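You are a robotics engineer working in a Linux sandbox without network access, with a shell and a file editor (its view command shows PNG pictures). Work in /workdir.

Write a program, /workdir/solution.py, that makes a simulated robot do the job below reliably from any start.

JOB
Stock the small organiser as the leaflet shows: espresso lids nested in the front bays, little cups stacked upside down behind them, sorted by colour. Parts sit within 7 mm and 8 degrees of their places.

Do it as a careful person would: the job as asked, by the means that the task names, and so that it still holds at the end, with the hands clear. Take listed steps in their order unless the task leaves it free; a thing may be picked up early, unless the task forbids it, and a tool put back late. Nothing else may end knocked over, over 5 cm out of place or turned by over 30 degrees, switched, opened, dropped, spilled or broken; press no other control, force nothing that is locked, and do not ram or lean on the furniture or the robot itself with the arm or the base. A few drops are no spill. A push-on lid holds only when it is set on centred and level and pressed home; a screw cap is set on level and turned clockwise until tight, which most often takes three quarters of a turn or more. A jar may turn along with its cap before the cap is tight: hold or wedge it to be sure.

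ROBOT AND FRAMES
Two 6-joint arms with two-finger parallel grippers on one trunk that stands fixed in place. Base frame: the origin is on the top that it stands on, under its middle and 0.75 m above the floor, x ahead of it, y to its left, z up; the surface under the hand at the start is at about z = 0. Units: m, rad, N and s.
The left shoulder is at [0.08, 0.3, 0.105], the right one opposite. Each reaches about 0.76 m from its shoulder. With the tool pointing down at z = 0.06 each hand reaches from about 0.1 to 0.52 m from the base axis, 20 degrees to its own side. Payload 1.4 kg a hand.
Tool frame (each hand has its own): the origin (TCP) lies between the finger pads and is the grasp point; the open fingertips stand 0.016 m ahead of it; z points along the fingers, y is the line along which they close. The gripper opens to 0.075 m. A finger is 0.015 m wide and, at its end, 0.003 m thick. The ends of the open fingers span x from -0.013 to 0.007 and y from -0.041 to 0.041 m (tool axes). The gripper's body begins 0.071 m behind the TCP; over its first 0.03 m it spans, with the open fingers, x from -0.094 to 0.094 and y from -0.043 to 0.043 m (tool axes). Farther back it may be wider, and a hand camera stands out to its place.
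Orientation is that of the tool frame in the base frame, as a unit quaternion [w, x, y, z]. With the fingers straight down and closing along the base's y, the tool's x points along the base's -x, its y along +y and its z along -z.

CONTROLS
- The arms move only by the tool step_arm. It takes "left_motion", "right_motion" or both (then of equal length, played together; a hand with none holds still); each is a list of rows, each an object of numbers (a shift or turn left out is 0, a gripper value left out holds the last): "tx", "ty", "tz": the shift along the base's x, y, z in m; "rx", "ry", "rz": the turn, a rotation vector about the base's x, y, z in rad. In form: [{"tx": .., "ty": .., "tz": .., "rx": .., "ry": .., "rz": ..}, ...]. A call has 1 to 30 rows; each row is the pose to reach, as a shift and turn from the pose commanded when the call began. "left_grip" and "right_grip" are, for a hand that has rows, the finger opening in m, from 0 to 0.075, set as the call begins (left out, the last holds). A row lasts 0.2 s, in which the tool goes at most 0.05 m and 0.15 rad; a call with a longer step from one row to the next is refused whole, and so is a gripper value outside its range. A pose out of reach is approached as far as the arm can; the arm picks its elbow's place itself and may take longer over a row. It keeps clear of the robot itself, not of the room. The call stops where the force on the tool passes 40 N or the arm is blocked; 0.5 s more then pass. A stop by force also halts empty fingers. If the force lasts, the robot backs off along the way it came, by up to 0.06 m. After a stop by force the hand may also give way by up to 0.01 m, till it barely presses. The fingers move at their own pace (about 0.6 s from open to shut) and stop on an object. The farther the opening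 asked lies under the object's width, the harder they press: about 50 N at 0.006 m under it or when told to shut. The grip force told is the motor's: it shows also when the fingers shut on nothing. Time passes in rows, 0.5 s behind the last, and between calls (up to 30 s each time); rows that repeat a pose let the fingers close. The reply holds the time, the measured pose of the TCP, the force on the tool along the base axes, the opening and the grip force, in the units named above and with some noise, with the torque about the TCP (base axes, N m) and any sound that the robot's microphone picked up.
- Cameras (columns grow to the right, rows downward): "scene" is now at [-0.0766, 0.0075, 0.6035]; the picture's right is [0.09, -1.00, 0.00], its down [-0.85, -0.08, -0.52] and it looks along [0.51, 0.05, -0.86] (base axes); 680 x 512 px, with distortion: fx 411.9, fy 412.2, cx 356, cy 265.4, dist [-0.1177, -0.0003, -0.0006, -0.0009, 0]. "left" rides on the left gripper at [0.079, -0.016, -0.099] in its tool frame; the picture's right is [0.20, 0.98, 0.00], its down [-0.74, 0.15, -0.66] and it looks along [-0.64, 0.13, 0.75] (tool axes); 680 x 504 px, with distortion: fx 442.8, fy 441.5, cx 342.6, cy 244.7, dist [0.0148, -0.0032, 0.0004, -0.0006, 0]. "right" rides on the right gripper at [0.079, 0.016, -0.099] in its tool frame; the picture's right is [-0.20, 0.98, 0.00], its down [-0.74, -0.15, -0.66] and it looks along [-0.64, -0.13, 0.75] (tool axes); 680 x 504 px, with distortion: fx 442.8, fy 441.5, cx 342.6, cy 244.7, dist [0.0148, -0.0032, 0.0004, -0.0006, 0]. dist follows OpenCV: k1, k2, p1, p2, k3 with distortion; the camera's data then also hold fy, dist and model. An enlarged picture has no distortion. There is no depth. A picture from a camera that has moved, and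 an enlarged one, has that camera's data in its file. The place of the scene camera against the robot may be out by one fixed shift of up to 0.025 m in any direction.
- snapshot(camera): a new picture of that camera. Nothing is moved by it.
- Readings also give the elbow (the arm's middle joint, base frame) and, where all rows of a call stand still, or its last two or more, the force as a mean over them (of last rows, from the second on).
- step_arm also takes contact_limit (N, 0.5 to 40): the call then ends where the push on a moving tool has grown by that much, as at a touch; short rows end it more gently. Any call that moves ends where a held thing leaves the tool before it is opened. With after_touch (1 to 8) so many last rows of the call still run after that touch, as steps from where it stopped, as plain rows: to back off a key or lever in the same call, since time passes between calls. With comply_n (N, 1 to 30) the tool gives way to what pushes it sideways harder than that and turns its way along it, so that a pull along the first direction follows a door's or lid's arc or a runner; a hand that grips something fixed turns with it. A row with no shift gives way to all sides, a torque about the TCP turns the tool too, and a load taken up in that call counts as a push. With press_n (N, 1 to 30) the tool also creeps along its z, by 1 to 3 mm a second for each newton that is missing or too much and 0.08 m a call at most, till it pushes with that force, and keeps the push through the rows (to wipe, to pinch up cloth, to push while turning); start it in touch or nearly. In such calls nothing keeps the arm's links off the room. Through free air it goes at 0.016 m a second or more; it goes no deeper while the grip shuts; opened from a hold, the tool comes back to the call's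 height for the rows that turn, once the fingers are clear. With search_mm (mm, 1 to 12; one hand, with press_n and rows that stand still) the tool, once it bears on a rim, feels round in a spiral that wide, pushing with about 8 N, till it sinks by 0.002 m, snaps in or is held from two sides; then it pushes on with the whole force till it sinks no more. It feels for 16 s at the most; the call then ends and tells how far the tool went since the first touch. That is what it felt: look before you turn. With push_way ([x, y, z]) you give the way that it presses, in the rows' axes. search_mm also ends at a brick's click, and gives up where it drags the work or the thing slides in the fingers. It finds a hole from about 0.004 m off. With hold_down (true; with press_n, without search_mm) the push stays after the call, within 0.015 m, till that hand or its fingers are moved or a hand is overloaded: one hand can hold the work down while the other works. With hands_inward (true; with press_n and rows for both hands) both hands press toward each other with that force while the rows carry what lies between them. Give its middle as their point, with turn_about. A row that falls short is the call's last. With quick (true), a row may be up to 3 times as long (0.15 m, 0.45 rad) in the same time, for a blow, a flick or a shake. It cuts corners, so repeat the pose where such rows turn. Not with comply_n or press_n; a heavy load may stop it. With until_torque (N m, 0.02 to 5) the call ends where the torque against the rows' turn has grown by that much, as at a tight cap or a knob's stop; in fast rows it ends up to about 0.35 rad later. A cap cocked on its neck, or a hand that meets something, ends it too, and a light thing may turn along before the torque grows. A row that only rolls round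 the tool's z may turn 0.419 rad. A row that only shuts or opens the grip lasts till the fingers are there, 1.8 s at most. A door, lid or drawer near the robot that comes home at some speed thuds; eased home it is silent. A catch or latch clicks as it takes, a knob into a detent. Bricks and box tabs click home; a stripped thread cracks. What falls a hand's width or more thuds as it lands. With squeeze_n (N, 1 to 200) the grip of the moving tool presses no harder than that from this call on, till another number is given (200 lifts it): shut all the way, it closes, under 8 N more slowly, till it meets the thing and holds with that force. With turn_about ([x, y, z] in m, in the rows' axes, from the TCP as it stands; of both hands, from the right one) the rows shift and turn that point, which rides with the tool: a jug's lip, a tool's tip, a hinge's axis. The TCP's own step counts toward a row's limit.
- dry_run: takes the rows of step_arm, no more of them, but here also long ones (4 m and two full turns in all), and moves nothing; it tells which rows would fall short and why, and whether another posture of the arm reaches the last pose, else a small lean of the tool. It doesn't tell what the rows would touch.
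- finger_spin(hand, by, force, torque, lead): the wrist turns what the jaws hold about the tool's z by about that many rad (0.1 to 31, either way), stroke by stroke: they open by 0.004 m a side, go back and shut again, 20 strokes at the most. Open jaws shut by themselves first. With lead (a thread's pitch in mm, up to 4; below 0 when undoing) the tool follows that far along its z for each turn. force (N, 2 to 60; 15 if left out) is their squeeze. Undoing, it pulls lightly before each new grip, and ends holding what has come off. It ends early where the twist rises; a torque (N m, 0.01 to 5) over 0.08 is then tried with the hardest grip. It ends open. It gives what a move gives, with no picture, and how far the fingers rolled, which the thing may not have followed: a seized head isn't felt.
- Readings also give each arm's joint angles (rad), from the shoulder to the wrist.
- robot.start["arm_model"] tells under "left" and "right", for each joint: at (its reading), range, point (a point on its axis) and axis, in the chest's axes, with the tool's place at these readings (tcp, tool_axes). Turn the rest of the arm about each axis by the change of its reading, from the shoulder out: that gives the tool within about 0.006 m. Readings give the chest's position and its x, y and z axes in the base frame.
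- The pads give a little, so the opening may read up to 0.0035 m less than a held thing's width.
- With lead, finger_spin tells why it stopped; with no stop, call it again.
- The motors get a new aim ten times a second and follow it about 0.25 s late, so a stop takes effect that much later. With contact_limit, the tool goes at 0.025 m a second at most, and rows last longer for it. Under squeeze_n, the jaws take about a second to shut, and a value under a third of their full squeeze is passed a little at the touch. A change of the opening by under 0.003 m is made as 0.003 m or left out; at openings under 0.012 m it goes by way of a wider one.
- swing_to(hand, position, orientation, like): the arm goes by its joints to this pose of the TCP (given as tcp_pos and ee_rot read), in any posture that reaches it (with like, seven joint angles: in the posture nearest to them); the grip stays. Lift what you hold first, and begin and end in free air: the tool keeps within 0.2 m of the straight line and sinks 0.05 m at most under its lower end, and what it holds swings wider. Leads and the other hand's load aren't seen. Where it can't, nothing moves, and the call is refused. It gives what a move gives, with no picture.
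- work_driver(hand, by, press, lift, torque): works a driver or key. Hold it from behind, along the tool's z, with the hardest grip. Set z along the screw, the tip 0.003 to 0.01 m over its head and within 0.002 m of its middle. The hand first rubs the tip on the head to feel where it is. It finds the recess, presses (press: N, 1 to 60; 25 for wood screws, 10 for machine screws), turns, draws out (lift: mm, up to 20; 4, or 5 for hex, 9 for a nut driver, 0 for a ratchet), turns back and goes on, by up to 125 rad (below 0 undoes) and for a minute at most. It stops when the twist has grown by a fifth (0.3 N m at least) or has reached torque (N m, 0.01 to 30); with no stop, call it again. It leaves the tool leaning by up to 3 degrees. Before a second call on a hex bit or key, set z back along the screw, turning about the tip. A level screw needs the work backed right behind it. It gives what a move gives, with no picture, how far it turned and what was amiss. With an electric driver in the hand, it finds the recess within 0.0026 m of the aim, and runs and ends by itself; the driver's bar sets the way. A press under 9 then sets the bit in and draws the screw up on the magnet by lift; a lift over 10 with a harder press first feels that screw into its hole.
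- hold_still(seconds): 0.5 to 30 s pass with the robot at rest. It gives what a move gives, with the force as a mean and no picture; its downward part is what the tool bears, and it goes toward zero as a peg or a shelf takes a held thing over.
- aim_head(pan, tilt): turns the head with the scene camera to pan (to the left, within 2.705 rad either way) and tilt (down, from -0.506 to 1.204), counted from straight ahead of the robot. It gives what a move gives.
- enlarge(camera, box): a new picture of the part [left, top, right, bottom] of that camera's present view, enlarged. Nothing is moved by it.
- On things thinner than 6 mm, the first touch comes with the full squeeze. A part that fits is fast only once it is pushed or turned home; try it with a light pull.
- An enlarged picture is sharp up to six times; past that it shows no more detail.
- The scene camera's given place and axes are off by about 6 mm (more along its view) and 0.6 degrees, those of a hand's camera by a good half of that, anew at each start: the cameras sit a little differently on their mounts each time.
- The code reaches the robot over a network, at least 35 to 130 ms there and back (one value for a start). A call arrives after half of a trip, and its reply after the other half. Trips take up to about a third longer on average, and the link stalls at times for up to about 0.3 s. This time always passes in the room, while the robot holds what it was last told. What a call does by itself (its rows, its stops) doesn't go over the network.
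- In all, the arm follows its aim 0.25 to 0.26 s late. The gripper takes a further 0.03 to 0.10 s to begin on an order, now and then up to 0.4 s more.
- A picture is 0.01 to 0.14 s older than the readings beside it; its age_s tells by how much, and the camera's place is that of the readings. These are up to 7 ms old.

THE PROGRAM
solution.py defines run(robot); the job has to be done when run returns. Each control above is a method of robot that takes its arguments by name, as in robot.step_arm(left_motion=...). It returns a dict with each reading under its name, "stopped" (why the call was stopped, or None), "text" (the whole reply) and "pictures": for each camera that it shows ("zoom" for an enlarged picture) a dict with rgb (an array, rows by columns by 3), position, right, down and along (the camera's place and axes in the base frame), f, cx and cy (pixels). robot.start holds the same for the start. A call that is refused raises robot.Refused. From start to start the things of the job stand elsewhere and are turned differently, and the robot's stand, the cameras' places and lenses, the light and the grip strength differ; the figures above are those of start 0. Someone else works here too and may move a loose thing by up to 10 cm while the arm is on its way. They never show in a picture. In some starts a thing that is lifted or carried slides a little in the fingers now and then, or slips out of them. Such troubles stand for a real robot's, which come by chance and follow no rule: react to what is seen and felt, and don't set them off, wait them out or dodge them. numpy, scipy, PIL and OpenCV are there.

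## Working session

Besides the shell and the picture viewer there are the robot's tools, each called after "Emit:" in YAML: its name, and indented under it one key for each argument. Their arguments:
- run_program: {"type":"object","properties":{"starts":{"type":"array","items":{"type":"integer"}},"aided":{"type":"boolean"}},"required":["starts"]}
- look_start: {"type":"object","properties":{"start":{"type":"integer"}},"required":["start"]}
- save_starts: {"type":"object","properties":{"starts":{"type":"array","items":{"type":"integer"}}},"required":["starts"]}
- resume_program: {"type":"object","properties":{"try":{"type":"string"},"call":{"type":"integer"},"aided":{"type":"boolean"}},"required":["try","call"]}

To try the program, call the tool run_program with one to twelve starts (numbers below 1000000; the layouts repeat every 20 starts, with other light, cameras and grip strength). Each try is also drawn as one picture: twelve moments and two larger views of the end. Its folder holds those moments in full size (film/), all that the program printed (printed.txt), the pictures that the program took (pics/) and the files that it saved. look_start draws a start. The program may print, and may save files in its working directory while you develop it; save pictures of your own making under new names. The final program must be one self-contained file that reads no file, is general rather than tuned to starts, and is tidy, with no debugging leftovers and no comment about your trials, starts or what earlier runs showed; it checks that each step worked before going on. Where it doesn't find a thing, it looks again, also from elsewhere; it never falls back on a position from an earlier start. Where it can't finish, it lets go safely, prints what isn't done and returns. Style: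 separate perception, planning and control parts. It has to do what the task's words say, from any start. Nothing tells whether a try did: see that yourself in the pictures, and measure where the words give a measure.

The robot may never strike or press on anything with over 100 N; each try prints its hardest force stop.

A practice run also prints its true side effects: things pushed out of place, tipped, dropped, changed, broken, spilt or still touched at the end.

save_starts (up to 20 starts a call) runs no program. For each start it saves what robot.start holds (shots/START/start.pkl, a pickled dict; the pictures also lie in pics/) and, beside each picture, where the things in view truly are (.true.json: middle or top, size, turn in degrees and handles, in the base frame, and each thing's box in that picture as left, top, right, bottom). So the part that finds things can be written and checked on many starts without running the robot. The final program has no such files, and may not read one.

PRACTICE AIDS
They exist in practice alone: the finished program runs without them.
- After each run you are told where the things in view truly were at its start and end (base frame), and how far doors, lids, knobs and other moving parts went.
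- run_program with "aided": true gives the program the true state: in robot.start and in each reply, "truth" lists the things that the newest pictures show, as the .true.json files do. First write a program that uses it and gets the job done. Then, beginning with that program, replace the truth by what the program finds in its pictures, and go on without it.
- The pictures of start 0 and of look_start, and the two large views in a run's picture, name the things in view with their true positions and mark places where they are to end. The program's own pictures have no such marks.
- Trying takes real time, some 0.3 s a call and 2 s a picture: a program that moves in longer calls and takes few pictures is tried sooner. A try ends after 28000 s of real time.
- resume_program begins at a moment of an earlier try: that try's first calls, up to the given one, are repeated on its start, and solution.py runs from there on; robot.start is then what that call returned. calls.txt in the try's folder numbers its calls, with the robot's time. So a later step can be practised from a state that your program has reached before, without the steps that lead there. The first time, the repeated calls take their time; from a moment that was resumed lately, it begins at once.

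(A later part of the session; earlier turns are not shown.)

```bash
cd /workdir; cat src/f_arm_model.py src/g_planner.py
```

```text
# =============================================================================
# Planning: the arm's kinematics, and how far its readings are out
# =============================================================================

def tool_pose(position, yaw, lean):
    """Fingers down and closing level, their tips leaning by lean toward the heading yaw."""
    return make_pose(position, turn(yaw * UP) @ turn((0, -lean, 0)) @ np.diag([-1.0, 1.0, -1.0]))


def all_moved(poses, steps):
    result = poses.copy()
    result[:, :3, 3] += steps[:, :3]
    result[:, :3, :3] = Rotation.from_rotvec(steps[:, 3:]).as_matrix() @ poses[:, :3, :3]
    return result


def all_shifted(poses, shifts):
    result = poses.copy()
    result[..., :3, 3] += shifts
    return result


def shortfall(value, wanted, unit):
    return (np.maximum(wanted - value, 0) / unit) ** 2


class ArmModel:
    """Tells joints from tool poses, and learns from pictures where the tool truly is for a reading.

    The error is taken to come from offsets and sag of the joints and from a shift of the whole arm against
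    the table as the scene camera has it. All methods take stacks of poses or joint angles.
    """
    SPREADS = np.r_[np.array([1.5, 1.5, 2, 3, 3, 3]) * DEG, np.array([3, 3, 15, 15]) * DEG,
                    np.full(3, 15 * MM), np.full(3, 0.6 * DEG)]
    SCATTER = belief(3 * MM, 0.6 * DEG)
    ELBOW = 2    # the joint that reads 0 with the arm stretched out

    def __init__(self, model, chest):
        self.used = np.flatnonzero(np.any(model["axis"], axis=1))
        self.rest, self.limits, axes, points = (np.array(model[key])[self.used]
                                                for key in ("at", "range", "axis", "point"))
        self.axes, self.points = axes / np.linalg.norm(axes, axis=1, keepdims=True), points + chest
        self.tool = make_pose(np.add(model["tcp"], chest),
                              Rotation.from_matrix(np.transpose(model["tool_axes"])).as_matrix())
        self.foot = self.points[0, :2]
        self.side = np.sign(self.foot[1])
        self.errors, self.spread = np.zeros(len(self.SPREADS)), np.diag(self.SPREADS ** 2)
        # The arm is parked out of the scene camera's sight, and comes to the work by way of its gate.
        self.gate, self.parking = (tool_pose(np.r_[self.foot, 0] + ring(0.19, 0.15, np.array([heading]))[0],
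                                             heading, 10 * DEG) for heading in self.side * np.array([-45, 70]) * DEG)

    def forget(self, share=1.0):
        """Trusts what has been learnt less by this share."""
        self.errors *= 1 - share
        self.spread += share * (np.diag(self.SPREADS ** 2) - self.spread)

    @property
    def shift(self):
        """Of the whole arm along the table."""
        return self.errors[10:12]

    def heading(self, position):
        return np.arctan2(position[..., 1] - self.foot[1], position[..., 0] - self.foot[0])

    def forward(self, joints):
        """Tool poses as they would be read, and their Jacobians."""
        poses, axes, points = np.tile(np.eye(4), (len(joints), 1, 1)), [], []
        for axis, point, angles in zip(self.axes, self.points, (joints - self.rest).T):
            axes.append(poses[:, :3, :3] @ axis)
            points.append(poses[:, :3, :3] @ point + poses[:, :3, 3])
            link = np.tile(np.eye(4), (len(joints), 1, 1))
            link[:, :3, :3] = Rotation.from_rotvec(np.outer(angles, axis)).as_matrix()
            link[:, :3, 3] = point - link[:, :3, :3] @ point
            poses = poses @ link
        poses, axes, points = poses @ self.tool, np.stack(axes, 2), np.stack(points, 2)
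        return poses, np.concatenate([np.cross(axes, poses[:, :3, 3:] - points, axis=1), axes], 1)

    def _effects(self, joints):
        """How each of the errors moves the tool."""
        poses, jacobians = self.forward(joints)
        to_weight = apply(poses, (-0.03, 0, -0.1)) - poses[:, :3, 3]
        levers = jacobians[:, 2] + np.cross(jacobians[:, 3:], to_weight[:, :, None], axis=1)[:, 2]
        whole = np.tile(np.eye(6), (len(joints), 1, 1))
        whole[:, :3, 3:] = np.cross(np.eye(3)[None], (poses[:, :3, 3] - self.points[0])[:, :, None], axis=1)
        return np.concatenate([jacobians, (jacobians * levers[:, None])[:, :, 1:5], whole], 2)

    def true_pose(self, reading, joints):
        return moved(reading, self._effects(joints[None])[0] @ self.errors)

    def doubt(self, joints):
        """The covariance of the true pose."""
        effects = self._effects(joints[None])[0]
        return effects @ self.spread @ effects.T + self.SCATTER

    def learn(self, joints, step, spread):
        """Takes in that the tool lay by step (with covariance spread) from where it was believed to be."""
        effects = self._effects(joints[None])[0]
        gain = self.spread @ effects.T @ np.linalg.inv(self.doubt(joints) + spread)
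        self.errors += gain @ step
        self.spread -= gain @ effects @ self.spread

    def solve(self, goals, margin=0.0):
        """For true tool poses: the poses to be read there, the joints, and whether the arm gets there."""
        joints = np.tile(self.rest, (len(goals), 1))
        heading = self.heading(apply(goals, (-0.044, 0, -0.165)))
        roll = wrap(np.arctan2(-goals[:, 0, 1], goals[:, 1, 1]) - heading)
        joints[:, 0], joints[:, 5] = heading * np.sign(self.axes[0, 2]), roll * np.sign(self.axes[5, 2])
        weights, readings = np.array([1, 1, 1, 0.2, 0.2, 0.2]), goals
        for count in range(13):
            joints = np.clip(joints, self.limits[:, 0] + margin, self.limits[:, 1] - margin)
            if count in (5, 9):
                readings = all_moved(goals, -self._effects(joints) @ self.errors)
            poses, jacobians = self.forward(joints)
            turns = Rotation.from_matrix(readings[:, :3, :3] @ poses[:, :3, :3].transpose(0, 2, 1)).as_rotvec()
            lacking, jacobians = np.c_[readings[:, :3, 3] - poses[:, :3, 3], turns] * weights, jacobians * weights[:, None]
            transposed = jacobians.transpose(0, 2, 1)
            steps = np.linalg.solve(transposed @ jacobians + 1e-4 * np.eye(6), transposed @ lacking[..., None])[..., 0]
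            joints = joints + steps / np.maximum(np.abs(steps).max(1, keepdims=True) / 0.5, 1)
        return readings, joints, np.linalg.norm(lacking, axis=1) < 1 * MM

    def crowding(self, readings, points):
        """How much too near these points of the tool come to the arm's own foot, the other arm's and the mast.

        Of the points for the camera, only those on the side where this hand has it count.
        """
        points = apply(readings, points[(points[:, 0] < 40 * MM) | (self.side * points[:, 1] <= 0)])
        plan, over_shoulder = points[..., :2], np.maximum(points[..., 2] - 0.14, 0)
        own = np.hypot(np.linalg.norm(plan - self.foot, axis=2), 0.6 * over_shoulder).min(1)
        other, mast = (np.linalg.norm(plan - post, axis=2).min(1) for post in (self.foot * (1, -1), 0))
        return shortfall(own, 72 * MM, 4 * MM) + shortfall(other, 155 * MM, 10 * MM) + shortfall(mast, 50 * MM, 5 * MM)

    def way(self, start, end, count):
        """True poses from start to end that turn the joints evenly and climb evenly."""
        joints = self.solve(np.array([start, end]))[1]
        joints = np.linspace(joints[0], joints[1], count)
        poses = all_moved(self.forward(joints)[0], self._effects(joints) @ self.errors)
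        poses[:, 2, 3] = np.linspace(start[2, 3], end[2, 3], count)
        poses[0], poses[-1] = start, end
        return poses


# =============================================================================
# Planning: room for the gripper, grasps and routes
# =============================================================================

OPEN = 75 * MM
YAWS = np.arange(72) * 5 * DEG
HOVER = 25 * MM
FINGERTIP = np.array([(6, 0, 16), (-6, 0, 16)]) * MM
EXTRA_LEAN = 0.12    # of the tool, as a share of the tilt of the part that it rolls upright
STANDOFF = make_pose((22 * MM, 0, -75 * MM))    # from a grasp to where the hand's camera first looks


@dataclass(frozen=True)
class Handling:
    """How a shape is held. Both shapes give, so the fingers are set to an opening and not to a force."""
    tip_height: float    # of the fingertips over the part's foot
    axis_at: float       # where the part's axis crosses the fingers, along the tool's z
    width: float         # of the part where it is held
    opened: float        # the opening with which the fingers come to it
    opened_in_bay: float
    closing: tuple       # the openings to which they then go in turn
    drop: float          # how far over its seat on another part it is let go
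    leans: dict          # of the tool, in degrees, and what speaks against each
    waist: float         # the height on its axis at which a fallen one is pinched
    felt: tuple          # the least grip force with it in the hand, if it is also seen there and if it is not


HANDLING = {
    LID: Handling(tip_height=0.0, axis_at=16 * MM, width=64.5 * MM, opened=OPEN, opened_in_bay=68.5 * MM,
                  closing=(62 * MM,), drop=1.5 * MM, waist=2 * MM, felt=(0.35, 3.0),
                  leans={-30: 3.0, -20: 2.5, -10: 2.0, 0: 1.0, 10: 0.5, 17: 0.0, 24: 0.2, 31: 1.2, 38: 2.5}),
    CUP: Handling(tip_height=36 * MM, axis_at=10 * MM, width=50.6 * MM, opened=65 * MM, opened_in_bay=62 * MM,
                  closing=(53.5 * MM, 48.3 * MM), drop=8 * MM, waist=43 * MM, felt=(-np.inf, 0.35),
                  leans={0: 1.0, 10: 0.4, 17: 0.0, 24: 0.2, 31: 0.8, 38: 1.5, 45: 2.5}),
}


def waist_of(shape, pose):
    return apply(pose, HANDLING[shape].waist * UP)


def grasp_pose(shape, yaw, lean):
    """The tool in the frame of the part that it holds."""
    tool, handling = tool_pose((0, 0, 0), yaw, lean), HANDLING[shape]
    lowest = apply(tool, FINGERTIP)[:, 2].min()
    on_axis = apply(tool, (7.5 * MM * lean if shape is LID else 0.0, 0, handling.axis_at))
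    return shifted(tool, np.r_[-on_axis[:2], handling.tip_height - lowest])


GRASPS = {shape: np.array([[grasp_pose(shape, yaw, lean * DEG) for lean in handling.leans] for yaw in YAWS])
          for shape, handling in HANDLING.items()}


def rolling(shape, in_hand, pose, grasp):
    """For a part that is held at a tilt and is to stand at pose: the tool pose that brings its rim to the table, and
    the level shift that then rolls it over its rim, turning between the fingers, till it would fall upright.

    The tool leans farther than in the grasp so as to leave the part less to turn.
    """
    tool, waist = pose @ grasp, HANDLING[shape].waist
    axis = (tool @ in_hand)[:3, 2]
    hinge = np.cross(UP, axis) / (np.linalg.norm(axis[:2]) + 1e-9)
    tilt, tipping = angle_between(UP, axis) / (1 + EXTRA_LEAN), np.arctan2(shape.radius, waist)
    tool, outward = moved(tool, np.r_[0, 0, 0, -EXTRA_LEAN * tilt * hinge]), np.cross(hinge, UP)
    # How far the fingers stand out over the rim's lowest point, before and after the roll.
    before, after = np.hypot(shape.radius, waist) * np.sin(np.array([tilt, 0.4 * tipping]) - tipping)
    tool = shifted(tool, pose[:3, 3] + (shape.radius + before) * outward - waist_of(shape, tool @ in_hand))
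    lowest = min(apply(tool @ in_hand, shape.hull())[:, 2].min(), apply(tool, FINGERTIP)[:, 2].min())
    rolls = 0.4 * tipping < tilt < tipping + 35 * DEG
    return shifted(tool, (3 * MM - lowest) * UP), rolls * (after - before) * outward


def gripper_points(gap):
    """Points on the wedge-shaped fingers, the gripper's body, the wrist and the camera, in the tool frame."""
    points = []
    for z in (16, 11, 6, 0, -6, -12, -18, -24, -30, -36, -43, -49, -58, -71):
        far, pad = np.interp(z, (-49, -45, -36, 0, 16), (-97, -78, -58, -21, -6)), gap / 2 / MM
        outer = pad + min(2.6 + 0.29 * (16 - z), 24)
        points += itertools.product(np.linspace(far, 7, 2 + int(-far / 22)), (-outer, -pad, pad, outer), (z,))
    points += itertools.product(np.linspace(-94, 7, 6), np.linspace(-43, 43, 5), (-71, -100))
    points += [(x, y, z) for x, z in ((94, -97), (102, -120), (62, -116), (30, -110)) for y in (-34, 0, 34)]
    points += [p for r, z in ((32, -130), (50, -165), (60, -200))
               for p in ring(r, z, np.arange(8) * np.pi / 4) + (-44, 0, 0)]
    return np.array(points) * MM


class Room:
    """Tells how far points are from what stands on the table."""
    LAYER, LAYERS = 0.01, 30
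    POST_RADIUS = 0.045

    def __init__(self, table, posts):
        self.table, self.posts = table, posts
        floor = np.dstack([GRID, np.zeros(GRID.shape[:2])])
        heights = np.where(table.clutter >= TALLEST, self.LAYER * self.LAYERS, table.clutter)
        heights[self._to_organiser(floor) < 25 * MM] = 0
        if table.fixtures[BIG_ORGANISER] is not None:
            heights[BIG_ORGANISER.distance(apply(inverse(table.fixtures[BIG_ORGANISER]), floor)) < 60 * MM] = 0
        for part in table.loose + table.fallen:
            heights[np.linalg.norm(GRID - part.place[:2], axis=2) < part.shape.radius + 8 * MM] = 0
        self.field = np.ones((self.LAYERS, *heights.shape))
        for layer in range(1, self.LAYERS):
            taken = heights >= (layer - 0.5) * self.LAYER
            across = cv2.distanceTransform(np.uint8(~taken), cv2.DIST_L2, 5)
            across -= cv2.distanceTransform(np.uint8(taken), cv2.DIST_L2, 5)
            self.field[layer] = np.minimum(across * GRID_PITCH, np.maximum(self.field[layer - 1], 0) + self.LAYER)
        self.field[0] = self.field[1]

    def _to_organiser(self, points, bay=None):
        """The organiser counts as solid but for the given bay."""
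        local = apply(inverse(self.table.organiser), points)
        if bay is None:
            return ORGANISER.distance(local)
        return np.maximum(ORGANISER.distance(local), (BAY_HALF_SIZE - np.abs(local - bay.floor)[..., :2]).min(-1))

    def to_known(self, points, without=(), bay=None):
        """The least distance of each set of points from known things, but for some parts and the hollow of a bay."""
        distances = [self._to_organiser(points, bay)]
        distances += [np.linalg.norm(points[..., :2] - post, axis=-1) - self.POST_RADIUS for post in self.posts]
        box = points.min((0, 1)), points.max((0, 1))
        for shape, pose in self.table.things(without):
            if shape not in HANDLING or np.linalg.norm(np.clip(pose[:3, 3], *box) - pose[:3, 3]) < 0.1:
                distances.append(shape.distance(apply(inverse(pose), points)))
        return np.min(distances, axis=(0, -1))

    def to_clutter(self, points):
        """The same for unknown things; less than 0 inside them."""
        cells = np.concatenate([points[..., 2:] / self.LAYER, (points[..., :2] - GRID_ORIGIN) / GRID_PITCH], -1)
        return ndimage.map_coordinates(self.field, np.moveaxis(cells, -1, 0), order=1, mode="nearest").min(-1)


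@dataclass
class Site:
    """The pose of a part where it is taken or set down."""
    pose: np.ndarray
    bay: Bay = None
    hover: float = HOVER    # from this far above, the hand goes straight down
    clear: float = HOVER    # this far above, a held part passes over everything near
    middle: np.ndarray = None    # of the organiser

    def opening(self, shape):
        """Of the fingers, as they come to a part here or leave it."""
        return HANDLING[shape].opened if self.bay is None else HANDLING[shape].opened_in_bay

    def look_from(self, tools):
        """For tool poses at the site, those from which the hand's camera looks at it first."""
        if self.bay is None:
            return tools @ STANDOFF
        back = np.cross(UP, tools[..., :3, 1])
        beyond = np.maximum(back @ (self.middle - self.pose[:3, 3]), 0)
        return all_shifted(tools, back * (beyond[..., None] + 30 * MM) + self.clear * UP)


@dataclass
class Move:
    hand: str
    part: Part
    grasp: np.ndarray    # the tool in the part's frame
    target: Site         # None where that is settled once the part is in the hand
    cost: float


class Planner:
    """Chooses the next move. A part that no one grasp brings into its bay turned right is set down between two."""
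    REGRASP_COST = 3.0

    def __init__(self, table, models, failures):
        self.table, self.models, self.failures = table, models, failures
        feet = [model.foot + model.shift for model in models.values()]
        self.room = Room(table, [*feet, np.mean(feet, axis=0) - (0.06, 0)])

    def site_at(self, pose):
        bay = self.table.bay_at(pose[:3, 3])
        if bay is None:
            return Site(pose)
        walls = ORGANISER.height if bay.floor[0] > 0 else ORGANISER.cross_height
        tops = [part.place[2] + part.shape.height for part in self.table.stocked[bay]]
        others = [part.place[2] + part.shape.height for part in self.table.in_bays() if part.shape is bay.shape]
        hover = max(max([walls, *tops]) + 7 * MM, pose[2, 3] + HOVER)
        clear = max([hover, *others]) + 15 * MM
        return Site(pose, bay, hover - pose[2, 3], clear - pose[2, 3], self.table.organiser[:3, 3])

    def site_of(self, part):
        return self.site_at(make_pose(waist_of(part.shape, part.pose) - 8 * MM * UP) if part.fallen else part.pose)

    def _costs(self, shape, site, part=None, every=1):
        """What speaks against each grasp at this site: hands x yaws x leans, infinite where it can't be done.

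        Where only every so many yaws are worked out, those between count as their worse neighbour.
        """
        tools = site.pose @ GRASPS[shape][::every].reshape(-1, 4, 4)
        costs = np.zeros(len(tools))
        if site.bay is not None:
            # Leaning far over, or facing the robot, the hand's camera would see too little of the organiser.
            costs += shortfall(-tools[:, 2, 2], np.cos(25 * DEG), 0.03)
            costs[tools[:, :3, 1] @ self.table.organiser[:3, 1] < -0.2] = np.inf
        costs = self._with_access(costs, shape, site, tools, [part, *self.table.in_bays([site.bay])], [site.bay])
        costs = costs.reshape(len(HANDS), len(YAWS) // every, -1) + list(HANDLING[shape].leans.values())
        costs = np.repeat(costs, every, axis=1)
        return np.maximum(costs, np.roll(costs, 1 - every, axis=1))

    def _with_access(self, costs, shape, site, tools, without, bays):
        """For each hand, the costs plus those of getting to these tool poses. Each finger may enter one of the bays."""
        looks, points = site.look_from(tools), gripper_points(site.opening(shape))
        low, high = apply(tools, points), apply(looks, points)
        room = np.min([np.max([self.room.to_known(low[:, side * points[:, 1] >= 0], without, bay) for bay in bays], 0)
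                       for side in (-1, 1)], 0)
        costs = costs + shortfall(room, 12 * MM, 6 * MM if site.bay else 4 * MM) + shortfall(room, 3 * MM, 1.5 * MM)
        costs += shortfall(self.room.to_known(high, without, site.bay), 15 * MM, 6 * MM)
        costs += sum(shortfall(self.room.to_clutter(p), 18 * MM, 8 * MM) for p in (low, high))
        costs[room < -2 * MM] = np.inf
        poses = np.array([tools, looks, all_shifted(tools, site.clear * UP)])
        costs = np.array([costs + self._strain(self.models[hand], poses, points, np.isfinite(costs)) for hand in HANDS])
        for hand, failed in self.failures:
            shift = np.linalg.norm(tools[:, :3, 3] - failed[:3, 3], axis=1)
            angle = np.linalg.norm(tools[:, :3, :3] - failed[:3, :3], axis=(1, 2)) / np.sqrt(2)
            costs[HANDS.index(hand)] += 4 * np.exp(-(shift / 0.03) ** 2 - (angle / (20 * DEG)) ** 2)
        return costs

    @staticmethod
    def _strain(model, poses, points, wanted):
        """How far the wrist is twisted, and how near the arm comes to the robot and to the ends of its reach.

        poses holds three for each grasp: at the site, where the camera looks first, and clear above the site.
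        """
        strain, poses = np.full(len(wanted), np.inf), poses[:, wanted]
        if wanted.any() and np.linalg.norm(poses[0, 0, :2, 3] - model.foot) < 0.7:
            poses[2] = all_shifted(poses[2], ring(12 * MM, 0, model.heading(poses[2, :, :3, 3])))
            readings, joints, reached = model.solve(poses.reshape(-1, 4, 4), margin=0.06)
            spare = np.minimum(joints - model.limits[:, 0], model.limits[:, 1] - joints)
            costs = shortfall(spare, 0.25, 0.2).sum(1) + shortfall(joints[:, model.ELBOW], 0.8, 0.12)
            costs += 0.3 * ((joints - model.rest)[:, 4:] ** 2).sum(1) + model.crowding(readings, points)
            costs += shortfall(0.42, np.linalg.norm(readings[:, :2, 3] - model.foot, axis=1), 0.08)
            strain[wanted] = np.where(reached, costs, np.inf).reshape(3, -1).max(0)
        return strain

    def _stages(self, shape, roomy=False):
        """Free places on the table, well apart, where a part could be set down: their poses and grasp costs."""
        places = flat_shifts(np.arange(0.13, 0.36, 0.02), np.arange(-0.3, 0.31, 0.02))
        points = places[:, None] + np.vstack([ring(r, 10 * MM, np.arange(12) * np.pi / 6) for r in (0, 33 * MM)])
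        room = np.minimum(self.room.to_known(points), self.room.to_clutter(points))
        spots = []
        for index in np.argsort(-np.minimum(room, 50 * MM) + 0.05 * np.abs(places[:, 1])):
            if room[index] > 15 * MM and all(np.linalg.norm(places[index] - places[spot]) > 0.065 for spot in spots):
                spots.append(index)
        cramped = roomy * shortfall(room, 45 * MM, 10 * MM)
        return [(make_pose(places[spot]), self._costs(shape, Site(make_pose(places[spot])), every=3) + cramped[spot])
                for spot in spots[:7]]

    def next_move(self, bay, held=None):
        """The cheapest move toward one more part in the bay, or None. held is the move whose part is in the hand."""
        seat, shape, in_the_way = self.table.next_aim(bay), bay.shape, self.table.loose_in(bay)
        if held is None:
            tidying = self._best(self._taking_up(part) for part in self.table.fallen)
            if tidying is not None:
                return tidying
            parts = bay.own(in_the_way or self.table.loose)
            picks = {part: self._costs(shape, self.site_of(part), part) for part in parts}
        elif in_the_way or held.part.fallen or not bay.own([held.part]):
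            return self.setting_down(held)
        else:
            picks = {held.part: self._only(held)}
        puts = self._costs(shape, self.site_at(seat))
        turned = np.roll(puts, -round(shape.period / YAWS[1]), axis=1)
        moves = [self._cheapest(part, costs + put, self.site_at(spun(seat, angle)))
                 for part, costs in picks.items() for put, angle in ((puts, 0.0), (turned, shape.period))]
        puts, stages = np.minimum(puts, turned), []
        for part, costs in sorted(picks.items(), key=lambda item: item[1].min()):
            if costs.min() + puts.min() + self.REGRASP_COST < min(move.cost for move in moves):
                stages = stages or self._stages(shape)
                on_the_spot = [(part.pose, costs)] if held is None and not self.table.bay_at(part.place) else []
                moves += [self._by_way_of(part, costs, stage, puts) for stage in stages + on_the_spot]
        return self._best(moves)

    def setting_down(self, held):
        """The cheapest move that just frees the hand, or None.

        A cup that can't be rolled upright from this grasp is laid down so as to suit the next one.
        """
        shape, only, onward = held.part.shape, self._only(held), None
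        axis = (GRASPS[shape][np.isfinite(only).any(0)][0] @ inverse(held.grasp))[:3, 2]
        if shape is CUP and angle_between(axis, UP) > 75 * DEG:
            onward = np.full(only.shape, 10.0)
            onward[:, round(np.arctan2(axis[1], axis[0]) / YAWS[1]), 0] = 0
        stages = self._stages(shape, roomy=held.part.fallen)
        return self._best(self._by_way_of(held.part, only, stage, onward) for stage in stages)

    def _taking_up(self, part):
        """The cheapest grasp from any side of a fallen part after which it can be rolled upright on a stage."""
        shape, site, handling = part.shape, self.site_of(part), HANDLING[part.shape]
        yaws, leans = (grid.ravel() for grid in np.meshgrid(YAWS[::2], wrap(YAWS)))
        pinch = make_pose((0, 0, -10 * MM))
        tools = part.pose @ np.array([tool_pose(handling.waist * UP, *angles) @ pinch for angles in zip(yaws, leans)])
        # What the part lies on is no higher than its lowest point.
        points = gripper_points(site.opening(shape))
        heights = apply(tools, points)[..., 2] - 0.05 * (FINGERTIP[0, 2] - points[:, 2])
        lifts = np.maximum(apply(part.pose, shape.hull())[:, 2].min() - heights.min(1), 0)
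        usable = (lifts < 7 * MM) & (np.abs(tools[:, 2, 1]) < 0.45) & (tools[:, 2, 2] < -0.55)
        tools, leans, lifts = all_shifted(tools, np.outer(lifts, UP))[usable], leans[usable], lifts[usable]
        to_roll = np.abs(wrap(leans[:, None] - np.array(list(handling.leans)) * DEG))
        uphill = to_roll.min(1) / (1 + EXTRA_LEAN) - np.arctan2(shape.radius, handling.waist)
        costs = (to_roll.min(1) / (60 * DEG)) ** 2 + np.maximum(uphill, 0) / (4 * DEG)
        costs *= 1.0 if site.bay is None else 0.25    # from a bay, it is enough to get it out
        costs += (lifts / (4 * MM)) ** 2 + (tools[:, 2, 1] / 0.2) ** 2 + tools[:, 2, 0] ** 2
        costs = self._with_access(costs, shape, site, tools, [part], LEAFLET)
        onward = [there.min(1)[:, to_roll.argmin(1)] for _, there in self._stages(shape, roomy=True)]
        costs += np.min(onward, axis=0, initial=np.inf)
        hand, index = np.unravel_index(np.argmin(costs), costs.shape)
        return Move(HANDS[hand], part, inverse(part.pose) @ tools[index], None, costs.min())

    @staticmethod
    def _best(moves):
        return min((move for move in moves if np.isfinite(move.cost)), key=lambda move: move.cost, default=None)

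    @staticmethod
    def _only(held):
        """Costs that allow no grasp but the one that is most like that in use, above all in its line of closing."""
        apart = ((GRASPS[held.part.shape] - held.grasp)[..., :3, :3] ** 2 * (1, 10, 1)).sum((2, 3))
        return np.where((np.array(HANDS) == held.hand)[:, None, None] & (apart == apart.min()), 0.0, np.inf)

    @staticmethod
    def _cheapest(part, costs, target):
        hand, yaw, lean = np.unravel_index(np.argmin(costs), costs.shape)
        return Move(HANDS[hand], part, GRASPS[part.shape][yaw, lean], target, costs.min())

    def _by_way_of(self, part, picks, stage, puts=None):
        """The first of two moves, with the part set down on the stage at the turn that suits both best."""
        pose, there = stage
        there = np.array([np.roll(there, -index, axis=1) for index in range(len(YAWS))])
        onward = np.zeros(len(YAWS)) if puts is None else (there + puts).min((1, 2, 3))
        onward = ndimage.maximum_filter1d(onward, 3, mode="wrap") + self.REGRASP_COST
        best = np.argmin((there + picks).min((1, 2, 3)) + onward)
        return self._cheapest(part, there[best] + picks + onward[best], Site(spun(pose, YAWS[best])))

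    def route(self, hand, start, end, points):
        """Tool poses from start to end, as straight and as low as leaves room round these points of the tool."""
        model, routes = self.models[hand], []
        bow = np.outer(np.sin(np.linspace(0, np.pi, 16)), (1, 0, 0))
        for height in np.arange(min(start[2, 3], end[2, 3]), max(start[2, 3], end[2, 3], 0.2) + 0.01, 0.015):
            straight = model.way(self._raised(model, start, height), self._raised(model, end, height), len(bow))
            straight[:, :3, 3] = np.linspace(straight[0, :3, 3], straight[-1, :3, 3], len(bow))
            for bulge in (0.0, 0.04, 0.08):
                way = all_shifted(straight, bulge * bow)
                swept, crowding = apply(way, points), model.crowding(model.solve(way)[0], points).sum()
                cost = shortfall(self.room.to_known(swept), 20 * MM, 8 * MM).sum() + crowding
                cost += shortfall(self.room.to_clutter(swept), 20 * MM, 20 * MM).sum() + (height + bulge) / 0.03
                routes.append((cost, [*way, end]))
                if crowding == 0:
                    break
        return min(routes, key=lambda route: route[0])[1]

    @staticmethod
    def _raised(model, pose, height):
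        """The pose lifted to this height, and drawn back toward the arm's gate as far as the arm needs for that."""
        if height <= pose[2, 3]:
            return pose
        back = np.outer(np.linspace(0, 0.3, 7), (model.gate[:3, 3] - pose[:3, 3]) * (1, 1, 0))
        poses = all_shifted(np.tile(pose, (len(back), 1, 1)), back + (height - pose[2, 3]) * UP)
        reached = model.solve(poses, margin=0.03)[2]
        return poses[np.argmax(reached)] if reached.any() else pose
```

```bash
cd /workdir; cat src/h_control.py src/i_job.py
```

```text
# =============================================================================
# Control: one arm with its gripper and camera
# =============================================================================

ROW_KEYS = ("tx", "ty", "tz", "rx", "ry", "rz")


class Trouble(Exception):
    """A step did not work out; the table has to be looked at afresh."""


class Arm:
    def __init__(self, robot, name):
        self.robot, self.name, self.state = robot, name, robot.start
        self.model = ArmModel(robot.start["arm_model"][name], robot.start["chest position"])
        self.mount = inverse(self.reading) @ View(robot.start["pictures"][name]).pose
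        self.mount_measured = False
        self.measure_mount(robot.start["pictures"][name])

    @property
    def reading(self):
        w, x, y, z = self.state[f"{self.name}_ee_rot"]
        return make_pose(self.state[f"{self.name}_tcp_pos"], Rotation.from_quat([x, y, z, w]).as_matrix())

    @property
    def joints(self):
        return np.array(self.state[f"{self.name}_joint angles"])[self.model.used]

    @property
    def pose(self):
        """Where the tool is believed to be truly."""
        return self.model.true_pose(self.reading, self.joints)

    @property
    def gap(self):
        return self.state[f"{self.name}_finger_gap"]

    @property
    def grip_force(self):
        return self.state[f"{self.name}_grip_force"]

    def step(self, steps, grip=None, **options):
        """Plays rows of shifts and turns from the pose last commanded; tells whether they all ran."""
        options[f"{self.name}_motion"] = [dict(zip(ROW_KEYS, map(float, step))) for step in steps]
        if grip is not None:
            options[f"{self.name}_grip"] = float(grip)
        try:
            self.state = self.robot.step_arm(**options)
        except self.robot.Refused as refusal:
            raise Trouble(f"the {self.name} arm refused a move: {refusal}")
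        stop = self.state["stopped"]
        if stop or "out of reach" in self.state["text"]: log('STOP', stop=stop, arm=self)  #DEV
        # A part that gives in the grip may be told as gone while the fingers still bear on it.
        if stop and not ("left the tool" in stop and (self.grip_force > 0.35 or not np.any(steps))):
            raise Trouble(f"the {self.name} arm stopped: {stop}")
        return not stop and "out of reach" not in self.state["text"]

    def grip(self, opening):
        if not self.step([np.zeros(6)], opening):
            self.step([np.zeros(6)])

    def follow(self, goals, pace=0.03, grip=None):
        """Moves through these true poses, pace metres a row. A goal that is just out of reach is passed by."""
        goals = list(self.model.solve(np.array(goals))[0])
        for _ in range(4):
            if self._play(goals, pace, grip):
                return
            apart = [np.linalg.norm(difference(goal, self.reading) * (1, 1, 1, 0.1, 0.1, 0.1)) for goal in goals]
            goals = goals[min(int(np.argmin(apart)) + 1, len(goals) - 1):]
            if apart[-1] < 6 * MM:
                return
        raise Trouble(f"the {self.name} arm does not get to where it should")

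    def _play(self, readings, pace, grip):
        corners = [self.reading, *readings]
        steps = np.array([difference(b, a) for a, b in zip(corners, corners[1:])])
        lengths = np.maximum(np.linalg.norm(steps[:, :3], axis=1) / pace, np.linalg.norm(steps[:, 3:], axis=1) / 0.14)
        marks = np.r_[0, np.cumsum(lengths + 1e-9)]
        places = np.interp(np.linspace(0, marks[-1], int(marks[-1]) + 2), marks, np.arange(len(marks)))
        legs = np.minimum(places.astype(int), len(steps) - 1)
        rows = [moved(corners[leg], (place - leg) * steps[leg]) for leg, place in zip(legs, places)]
        return all(self.step([difference(row, rows[first]) for row in rows[first + 1:first + 21]], grip)
                   for first in range(0, len(rows) - 1, 20))

    def near(self, goal, within):
        step = difference(goal, self.pose)
        return np.linalg.norm(step[:3]) < within and np.linalg.norm(step[3:]) < 0.6 * DEG * within / MM

    def settle(self, goal, within=2 * MM):
        """Works off what the soft joints leave of the way to goal."""
        for _ in range(2):
            if self.near(goal, within):
                return
            self.follow([goal])
        if not self.near(goal, within + 6 * MM):
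            raise Trouble(f"the {self.name} arm does not get to where it should")

    def descend(self, goal):
        """Goes down to goal ever more slowly, so that each leg works off the lag of the one before."""
        for above, pace in ((40 * MM, 0.015), (20 * MM, 0.012), (8 * MM, 0.008), (0.0, 0.004)):
            stage = shifted(goal, above * UP)
            if self.pose[2, 3] > stage[2, 3] + 0.35 * above:
                self.follow([stage], pace)
                log('down', err=difference(goal, self.pose), arm=self)  #DEV
                lacking = stage[:3, 3] - self.pose[:3, 3]
                if np.linalg.norm(np.minimum(lacking, (np.inf, np.inf, 0))) > 8 * MM:
                    raise Trouble(f"something is in the {self.name} hand's way")
        if self.pose[2, 3] > goal[2, 3] + 2 * MM:
            self.follow([goal])
            log('down+', err=difference(goal, self.pose), arm=self)  #DEV

    def drag(self, shift):
        """Bears down lightly with what is held, and draws the tool along the table by most of this shift."""
        goal, shares = self.reading[:3, 3] + shift, np.clip(np.linspace(-0.4, 1, 15), 0, 1)
        for _ in range(4):
            rest = (goal - self.reading[:3, 3]) * (1, 1, 0)
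            if rest @ shift <= 0.25 * shift @ shift:
                return
            self.step(np.outer(shares, np.r_[rest, 0, 0, 0]), press_n=4, push_way=[0, 0, -1])
            log('drag', arm=self, rest=(goal - self.reading[:3, 3]) / MM, F=self.state[self.name + '_force'])  #DEV

    def view(self):
        """A picture of the hand's camera from where it is now, with the fingers masked."""
        picture = self.robot.snapshot(camera=self.name)["pictures"][self.name]
        if not self.mount_measured:
            self.measure_mount(picture)
        view = View(picture, self.pose @ self.mount)
        for hull in FingersShape(self.gap).hulls():
            view.cover(apply(self.pose, hull))
        return view

    def measure_mount(self, picture):
        """Measures the camera's true place on the gripper from how it sees the fingers, if it can make them out."""
        fit = search_outline(View(picture, self.mount), FingersShape(self.gap), np.eye(4),
                             belief(6 * MM, 0.3 * DEG), 20 * MM, 16 * MM, tries=8)
        log('mount', fit=fit, err=difference(fit.pose, np.eye(4)))  #DEV
        if fit.support > 0.55:
            self.mount, self.mount_measured = inverse(fit.pose) @ self.mount, True

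    def locate(self, view, shape, pose, lately=None):
        """Finds a thing that stands near pose, and learns from that where the tool is.

        Returns the thing's pose as the tool now has it, or None; lately is what the look just before returned.
        The view's pose is brought up to date.
        """
        tool, carry = self.pose, np.eye(6)
        carry[:3, 3:] = np.cross(np.eye(3), pose[:3, 3] - tool[:3, 3]).T
        if lately is None:
            doubt = carry @ self.model.doubt(self.joints) @ carry.T
            reach = min(5 * MM + 2.5 * np.sqrt(np.diag(doubt)[:3].max()), 0.06)
            turns = np.outer((0, -4, 4) if shape is ORGANISER else 0, UP) * DEG
            spread = 2 * doubt + belief(reach / 2, 0.0, yaw=3 * DEG, height=0.0)
            fit = search_outline(view, shape, pose, spread, reach, min(reach / 2, 0.016), turns)
        else:
            fit = search_outline(view, shape, lately, belief(3 * MM, 0.7 * DEG), 4 * MM, tries=2)
        log('locate', fit=fit, err=difference(fit.pose, pose if lately is None else lately), again=lately is not None)  #DEV
        if lately is not None and (fit.seen < 0.1 or fit.seen < 0.2 and 0.33 < fit.support < 0.45):
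            return lately
        if fit.support < (0.45 if shape is ORGANISER else 0.37) or fit.seen < 0.1:
            self.model.forget(0.05)
            return None
        in_tool = inverse(tool) @ fit.pose
        noise = belief(2 * MM, 0.1 * DEG, yaw=0.5 * DEG if shape is ORGANISER else 1.0, height=0.5 * MM)
        back = np.linalg.inv(carry)
        self.model.learn(self.joints, back @ difference(pose, fit.pose), back @ (4 * fit.spread + noise) @ back.T)
        view.pose = self.pose @ self.mount
        return self.pose @ in_tool

    def squeezed(self, part, in_hand):
        """How the grip puts the part out of shape, as a pose that isn't rigid."""
        closing, squeeze = in_hand[1, :3], min(self.gap / HANDLING[part.shape].width, 1.0)
        return make_pose(rotation=np.eye(3) + (squeeze - 1) * np.outer(closing, closing))

    def held_turn(self, view, part, in_hand):
        """How far the held part's mark lies from where in_hand has it, or None if it isn't seen near there."""
        if part.fallen:
            return None
        angle = mark_turn(view, part.shape, self.pose @ in_hand @ self.squeezed(part, in_hand), part.colour)
        return angle if angle is not None and abs(angle) < 40 * DEG else None

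    def see_held(self, view, part, in_hand):
        """The part's pose in the tool, looked for near in_hand; None if it can't be made out."""
        shape = SqueezedShape(part.shape, self.squeezed(part, in_hand)[:3, :3])
        expected = self.pose @ in_hand
        fits = fits_near(view, shape, expected, belief(4 * MM, 3 * DEG), 8 * MM)
        poses = [inverse(self.pose) @ fit.pose for fit in fits]
        turns = [self.held_turn(view, part, pose) for pose in poses]
        # An outline may also lie well on other edges of the part, but then its mark is not found.
        scores = [fit.support + 0.2 * (angle is not None) - np.linalg.norm((pose - in_hand)[:3, 3]) / 0.1
                  for fit, pose, angle in zip(fits, poses, turns)]
        best = int(np.argmax(scores))
        log('held' if scores[best] > 0.5 else 'held?', fit=fits[best], err=difference(self.pose @ spun(poses[best], turns[best] or 0.0), expected), arm=self, mark=turns[best])  #DEV
        return spun(poses[best], turns[best] or 0.0) if scores[best] > 0.5 else None


# =============================================================================
# The job
# =============================================================================

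class Job:
    """Moves one part at a time, and looks over the table with both arms at rest before each move."""
    PATIENCE = 7      # steps in a row that may fail
    MOST_STEPS = 70
    DEMANDS = (0.8, 0.9, 1.0, 1.0, 1.0, np.inf)    # on a part in its bay, by how often it has been found wanting

    def __init__(self, robot):
        self.robot, self.table = robot, Table()
        self.surveyor = Surveyor(robot, self.table)
        self.arms = {hand: Arm(robot, hand) for hand in HANDS}
        self.planner = None
        self.uncalibrated = list(self.arms.values())
        self.away = None       # the arm that isn't at rest
        self.way_out = None    # the height to which it must rise before it may go sideways
        self.held = None       # the move whose part is in the hand
        self.in_hand = None    # that part's pose in the tool
        self.aim = None        # the hand and the tool pose that are being tried
        self.failures = []     # those that did not work
        self.faults = dict.fromkeys(LEAFLET, 0)

    def run(self):
        for arm in self.arms.values():
            self.withdraw(arm)
        failed = 0
        for _ in range(self.MOST_STEPS):
            try:
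                self.survey()
                if not self.next_step():
                    break
                failed = 0
            except Trouble as trouble:
                print(f"Trying again, because {trouble}.")
                self.failures += [self.aim] if self.aim else []
                failed += 1
            self.aim = None
            self.go_to_rest()
            if failed >= self.PATIENCE:
                break
        self.free_hand()
        self.report()

    def next_step(self):
        """Returns whether there was anything left to do."""
        bay = next((bay for bay in LEAFLET if self.table.lacking(bay)), None)
        if bay is None:
            return False
        if self.uncalibrated:
            self.calibrate(self.uncalibrated[0])
            return True
        move = self.planner.next_move(bay, self.held)
        if move is None:
            raise Trouble(f"none of the {bay} can be found or reached")
        log('MOVE', move=move)  #DEV
        if self.held is None:
            self.pick(move)
            if move.part.fallen or self.table.bay_at(move.part.place):
                return True    # what it lay on has to be looked at first
        if move.target.bay is None:
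            self.set_down(move)
        else:
            self.stock(move)
        return True

    def free_hand(self):
        """Sets down whatever is still held."""
        for _ in range(3):
            move = self.held and self.planner.setting_down(self.held)
            if move is None:
                return
            try:
                self.set_down(move)
            except Trouble as trouble:
                print(f"Setting down again, because {trouble}.")
                self.failures.append(self.aim)
            self.go_to_rest()

    def report(self):
        for bay in LEAFLET:
            placed = sum(part.deviation(self.table.organiser @ bay.seat(level)) < 1
                         for level, part in enumerate(self.table.stocked[bay]))
            if placed < bay.count:
                print(f"Not done: {bay.count - placed} of the {bay} not in place.")

    def survey(self):
        self.table.carried = [self.held.part] if self.held else []
        if not self.surveyor.survey():
            raise Trouble("the organiser is not to be seen")
        for bay in LEAFLET:
            for part in bay.own(self.table.loose_in(bay)):
                self.judge(bay, part)
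        self.planner = Planner(self.table, {hand: arm.model for hand, arm in self.arms.items()}, self.failures)
        log('survey', table=self.table)  #DEV

    def judge(self, bay, part):
        """Counts a part that lies in its bay as stocked if it sits well. Otherwise it will be taken up again."""
        log('judge', dev=round(part.deviation(self.table.next_seat(bay)), 2))  #DEV
        if part.deviation(self.table.next_seat(bay)) < self.DEMANDS[self.faults[bay]]:
            self.table.loose.remove(part)
            self.table.stocked[bay].append(part)
            self.faults[bay] = 0
        else:
            print(f"The {part} does not sit well.")
            self.faults[bay] += 1

    # ---- Getting about

    @staticmethod
    def withdraw(arm):
        """Takes an arm from where it starts out of the scene camera's sight."""
        model = arm.model
        arm.follow([*model.way(arm.pose, model.gate, 8), *model.way(model.gate, model.parking, 12)], grip=OPEN)

    def route(self, arm, start, end):
        points = gripper_points(arm.gap)
        if self.held:
            points = np.vstack([points, apply(self.in_hand, self.held.part.shape.hull())])
        return self.planner.route(arm.name, start, end, points)

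    def travel(self, arm, goal):
        lead = [arm.pose] if self.away is arm else arm.model.way(arm.pose, arm.model.gate, 12)
        self.away = arm
        arm.follow([*lead, *self.route(arm, lead[-1], goal)])
        arm.settle(goal, 10 * MM)

    def rise(self, arm):
        if self.way_out is not None:
            arm.follow([shifted(arm.pose, (self.way_out - arm.pose[2, 3]) * UP)], pace=0.01)
            self.way_out = None

    def go_to_rest(self):
        for _ in range(3):
            arm = self.away
            if arm is None:
                return
            try:
                self.rise(arm)
                if self.held:
                    self.check_hold(arm)
                gate = arm.model.gate
                arm.follow([*self.route(arm, arm.pose, gate), *arm.model.way(gate, arm.model.parking, 12)],
                           grip=None if self.held else OPEN)
                self.away = None
            except Trouble as trouble:
                print(f"Drawing back again, because {trouble}.")

    # ---- Looking with a hand's camera

    def calibrate(self, arm):
        """Learns how far the arm's readings are out, by looking at the organiser from two sides."""
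        organiser, side = self.table.organiser, arm.model.side
        arm.model.forget()
        for (x, y, z), yaw, lean in (((-0.10, 0.07, 0.125), -20, 15), ((-0.06, 0.12, 0.135), -75, 20)):
            self.travel(arm, organiser @ tool_pose((x, side * y, z), side * yaw * DEG, lean * DEG))
            self.sight_organiser(arm, arm.view())
        self.go_to_rest()
        self.survey()
        if np.linalg.norm(difference(self.table.organiser, organiser) * (1, 1, 1, 0.1, 0.1, 0.1)) > 4 * MM:
            raise Trouble("the organiser has been moved")
        self.uncalibrated.remove(arm)

    def sight_organiser(self, arm, view, lately=None):
        for part in self.table.in_bays():
            if part.shape is CUP:
                view.cover(apply(part.pose, CUP.hull()), 8)
        found = arm.locate(view, ORGANISER, self.table.organiser, lately)
        if found is None:
            raise Trouble("the organiser is not where it was")
        return upright(found[:3, 3], yaw_of(found))

    def sight_fallen(self, arm, part, lately=None):
        view, spread = arm.view(), belief(6 * MM, 4 * DEG)
        starts = [shifted(part.pose, s * part.doubt) for s in (-1, 0, 1)] if lately is None else [lately]
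        scored = [(fit.merit - np.linalg.norm((fit.pose - start)[:3, 3]) / 0.1, fit)
                  for start in starts for fit in fits_near(view, part.shape, start, spread, 14 * MM)]
        fit = max(scored, key=lambda item: item[0])[1]
        log('sight', fit=fit, err=difference(fit.pose, part.pose if lately is None else lately))  #DEV
        if fit.support > 0.45 and fit.seen > 0.2:
            return shifted(part.pose, waist_of(part.shape, fit.pose) - waist_of(part.shape, part.pose))
        if lately is None:
            raise Trouble(f"the {part} is not there")
        return lately

    def sight_part(self, arm, part, lately=None):
        if part.fallen:
            return self.sight_fallen(arm, part, lately)
        view = arm.view()
        for hull in self.table.hulls_before(part, view.eye):
            view.cover(hull, 6)
        shape = part.shape if self.table.bay_at(part.place) is None else CrownShape(part.shape)
        found = arm.locate(view, shape, part.pose, lately)
        if found is None:
            raise Trouble(f"the {part} is not there")
        angle = mark_turn(view, part.shape, found, part.colour)
        log('mark', mark=angle)  #DEV
        if angle is not None:
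            part.pose = spun(part.pose, yaw_of(inverse(part.pose) @ found) + angle)
            if abs(angle) > 12 * DEG:
                raise Trouble(f"the {part} is turned otherwise than it seemed")
        return make_pose(found[:3, 3], part.pose[:3, :3])

    def check_hold(self, arm):
        """Makes sure that the part is in the hand and notes how it sits; returns the view past it."""
        view, part = arm.view(), self.held.part
        seen = arm.see_held(view, part, self.in_hand)
        if arm.grip_force <= HANDLING[part.shape].felt[seen is None]:
            self.held = None
            raise Trouble(f"the {part.colour} {part.shape.name} is not in the hand")
        if seen is not None:
            self.in_hand = seen
        if np.linalg.norm(turn_vector((self.in_hand @ self.held.grasp)[:3, :3])) > 9 * DEG:
            self.held.grasp, self.aim = inverse(self.in_hand), None
            raise Trouble(f"the {part.colour} {part.shape.name} has slid in the fingers")
        view.cover(apply(arm.pose @ self.in_hand, part.shape.hull()))
        return view

    def has_turned(self, arm):
        """Whether the held part is seen to have turned in the fingers since it was last checked."""
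        angle = arm.held_turn(arm.view(), self.held.part, self.in_hand)
        log('turned', mark=angle, arm=arm)  #DEV
        return angle is not None and abs(angle) > 4.5 * DEG

    # ---- Handling a part

    def come_over(self, arm, site, tool, grip=None):
        """From where the camera looked at the site, to just over this tool pose in it."""
        hover = shifted(tool, site.hover * UP)
        if site.bay is None:
            arm.follow([hover], grip=grip)
        else:
            arm.follow([shifted(tool, site.clear * UP), hover], 0.015, grip)
        arm.settle(hover)
        self.way_out = hover[2, 3]

    def pick(self, move):
        arm, part, site = self.arms[move.hand], move.part, self.planner.site_of(move.part)
        self.aim = move.hand, part.pose @ move.grasp
        self.travel(arm, site.look_from(part.pose @ move.grasp))
        pose = self.sight_part(arm, part)
        self.come_over(arm, site, pose @ move.grasp, site.opening(part.shape))
        pose = self.sight_part(arm, part, pose)
        on_stack = not part.fallen and site.bay is not None and len(self.table.stocked[site.bay]) > 0
        arm.descend(shifted(pose @ move.grasp, on_stack * 1.5 * MM * UP))
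        if part.shape is LID and not on_stack and not part.fallen:
            arm.step([(0, 0, -2 * MM, 0, 0, 0)])
        for opening in HANDLING[part.shape].closing:
            arm.grip(opening)
        log('grip', err=difference(pose @ move.grasp, arm.pose), arm=arm)  #DEV
        (self.table.fallen if part.fallen else self.table.loose).remove(part)
        self.held, self.in_hand = move, inverse(arm.pose) @ pose
        self.rise(arm)
        self.check_hold(arm)

    def tool_for(self, pose):
        return pose @ inverse(self.in_hand)

    def let_go(self, arm, site):
        part = self.held.part
        arm.grip(site.opening(part.shape))
        log('open', arm=arm)  #DEV
        self.held = None
        if not part.fallen:    # one that had fallen is found anew, with its colour and its mark
            self.table.loose.append(Part(part.shape, part.colour, site.pose))
        self.rise(arm)

    def way_down(self, move):
        """The tool pose with the held part just over the table, and the shift that then rolls the part upright."""
        if move.part.fallen:
            return rolling(move.part.shape, self.in_hand, move.target.pose, move.grasp)
        return shifted(self.tool_for(move.target.pose), 1.5 * MM * UP), np.zeros(3)

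    def set_down(self, move):
        arm, site = self.arms[move.hand], move.target
        self.aim = move.hand, site.pose @ move.grasp
        self.travel(arm, shifted(self.way_down(move)[0], site.hover * UP))
        self.check_hold(arm)
        self.way_out = arm.pose[2, 3]
        tool, shift = self.way_down(move)
        arm.descend(tool)
        arm.drag(shift)
        self.let_go(arm, site)

    def stock(self, move):
        arm, site, bay = self.arms[move.hand], move.target, move.target.bay
        drop = HANDLING[bay.shape].drop if self.table.stocked[bay] else 2.5 * MM
        seat = inverse(self.table.organiser) @ site.pose
        self.aim = move.hand, site.pose @ move.grasp
        self.travel(arm, site.look_from(self.tool_for(site.pose)))
        organiser = self.sight_organiser(arm, self.check_hold(arm))
        for _ in range(3):
            self.rise(arm)
            self.come_over(arm, site, self.tool_for(organiser @ seat))
            organiser = self.sight_organiser(arm, self.check_hold(arm), organiser)
            tool = self.tool_for(organiser @ seat)
            arm.descend(shifted(tool, drop * UP))
            if not self.has_turned(arm):
                break
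        self.let_go(arm, site)
        arm.follow([shifted(tool, site.clear * UP)], grip=OPEN)


def run(robot):
    Job(robot).run()
```

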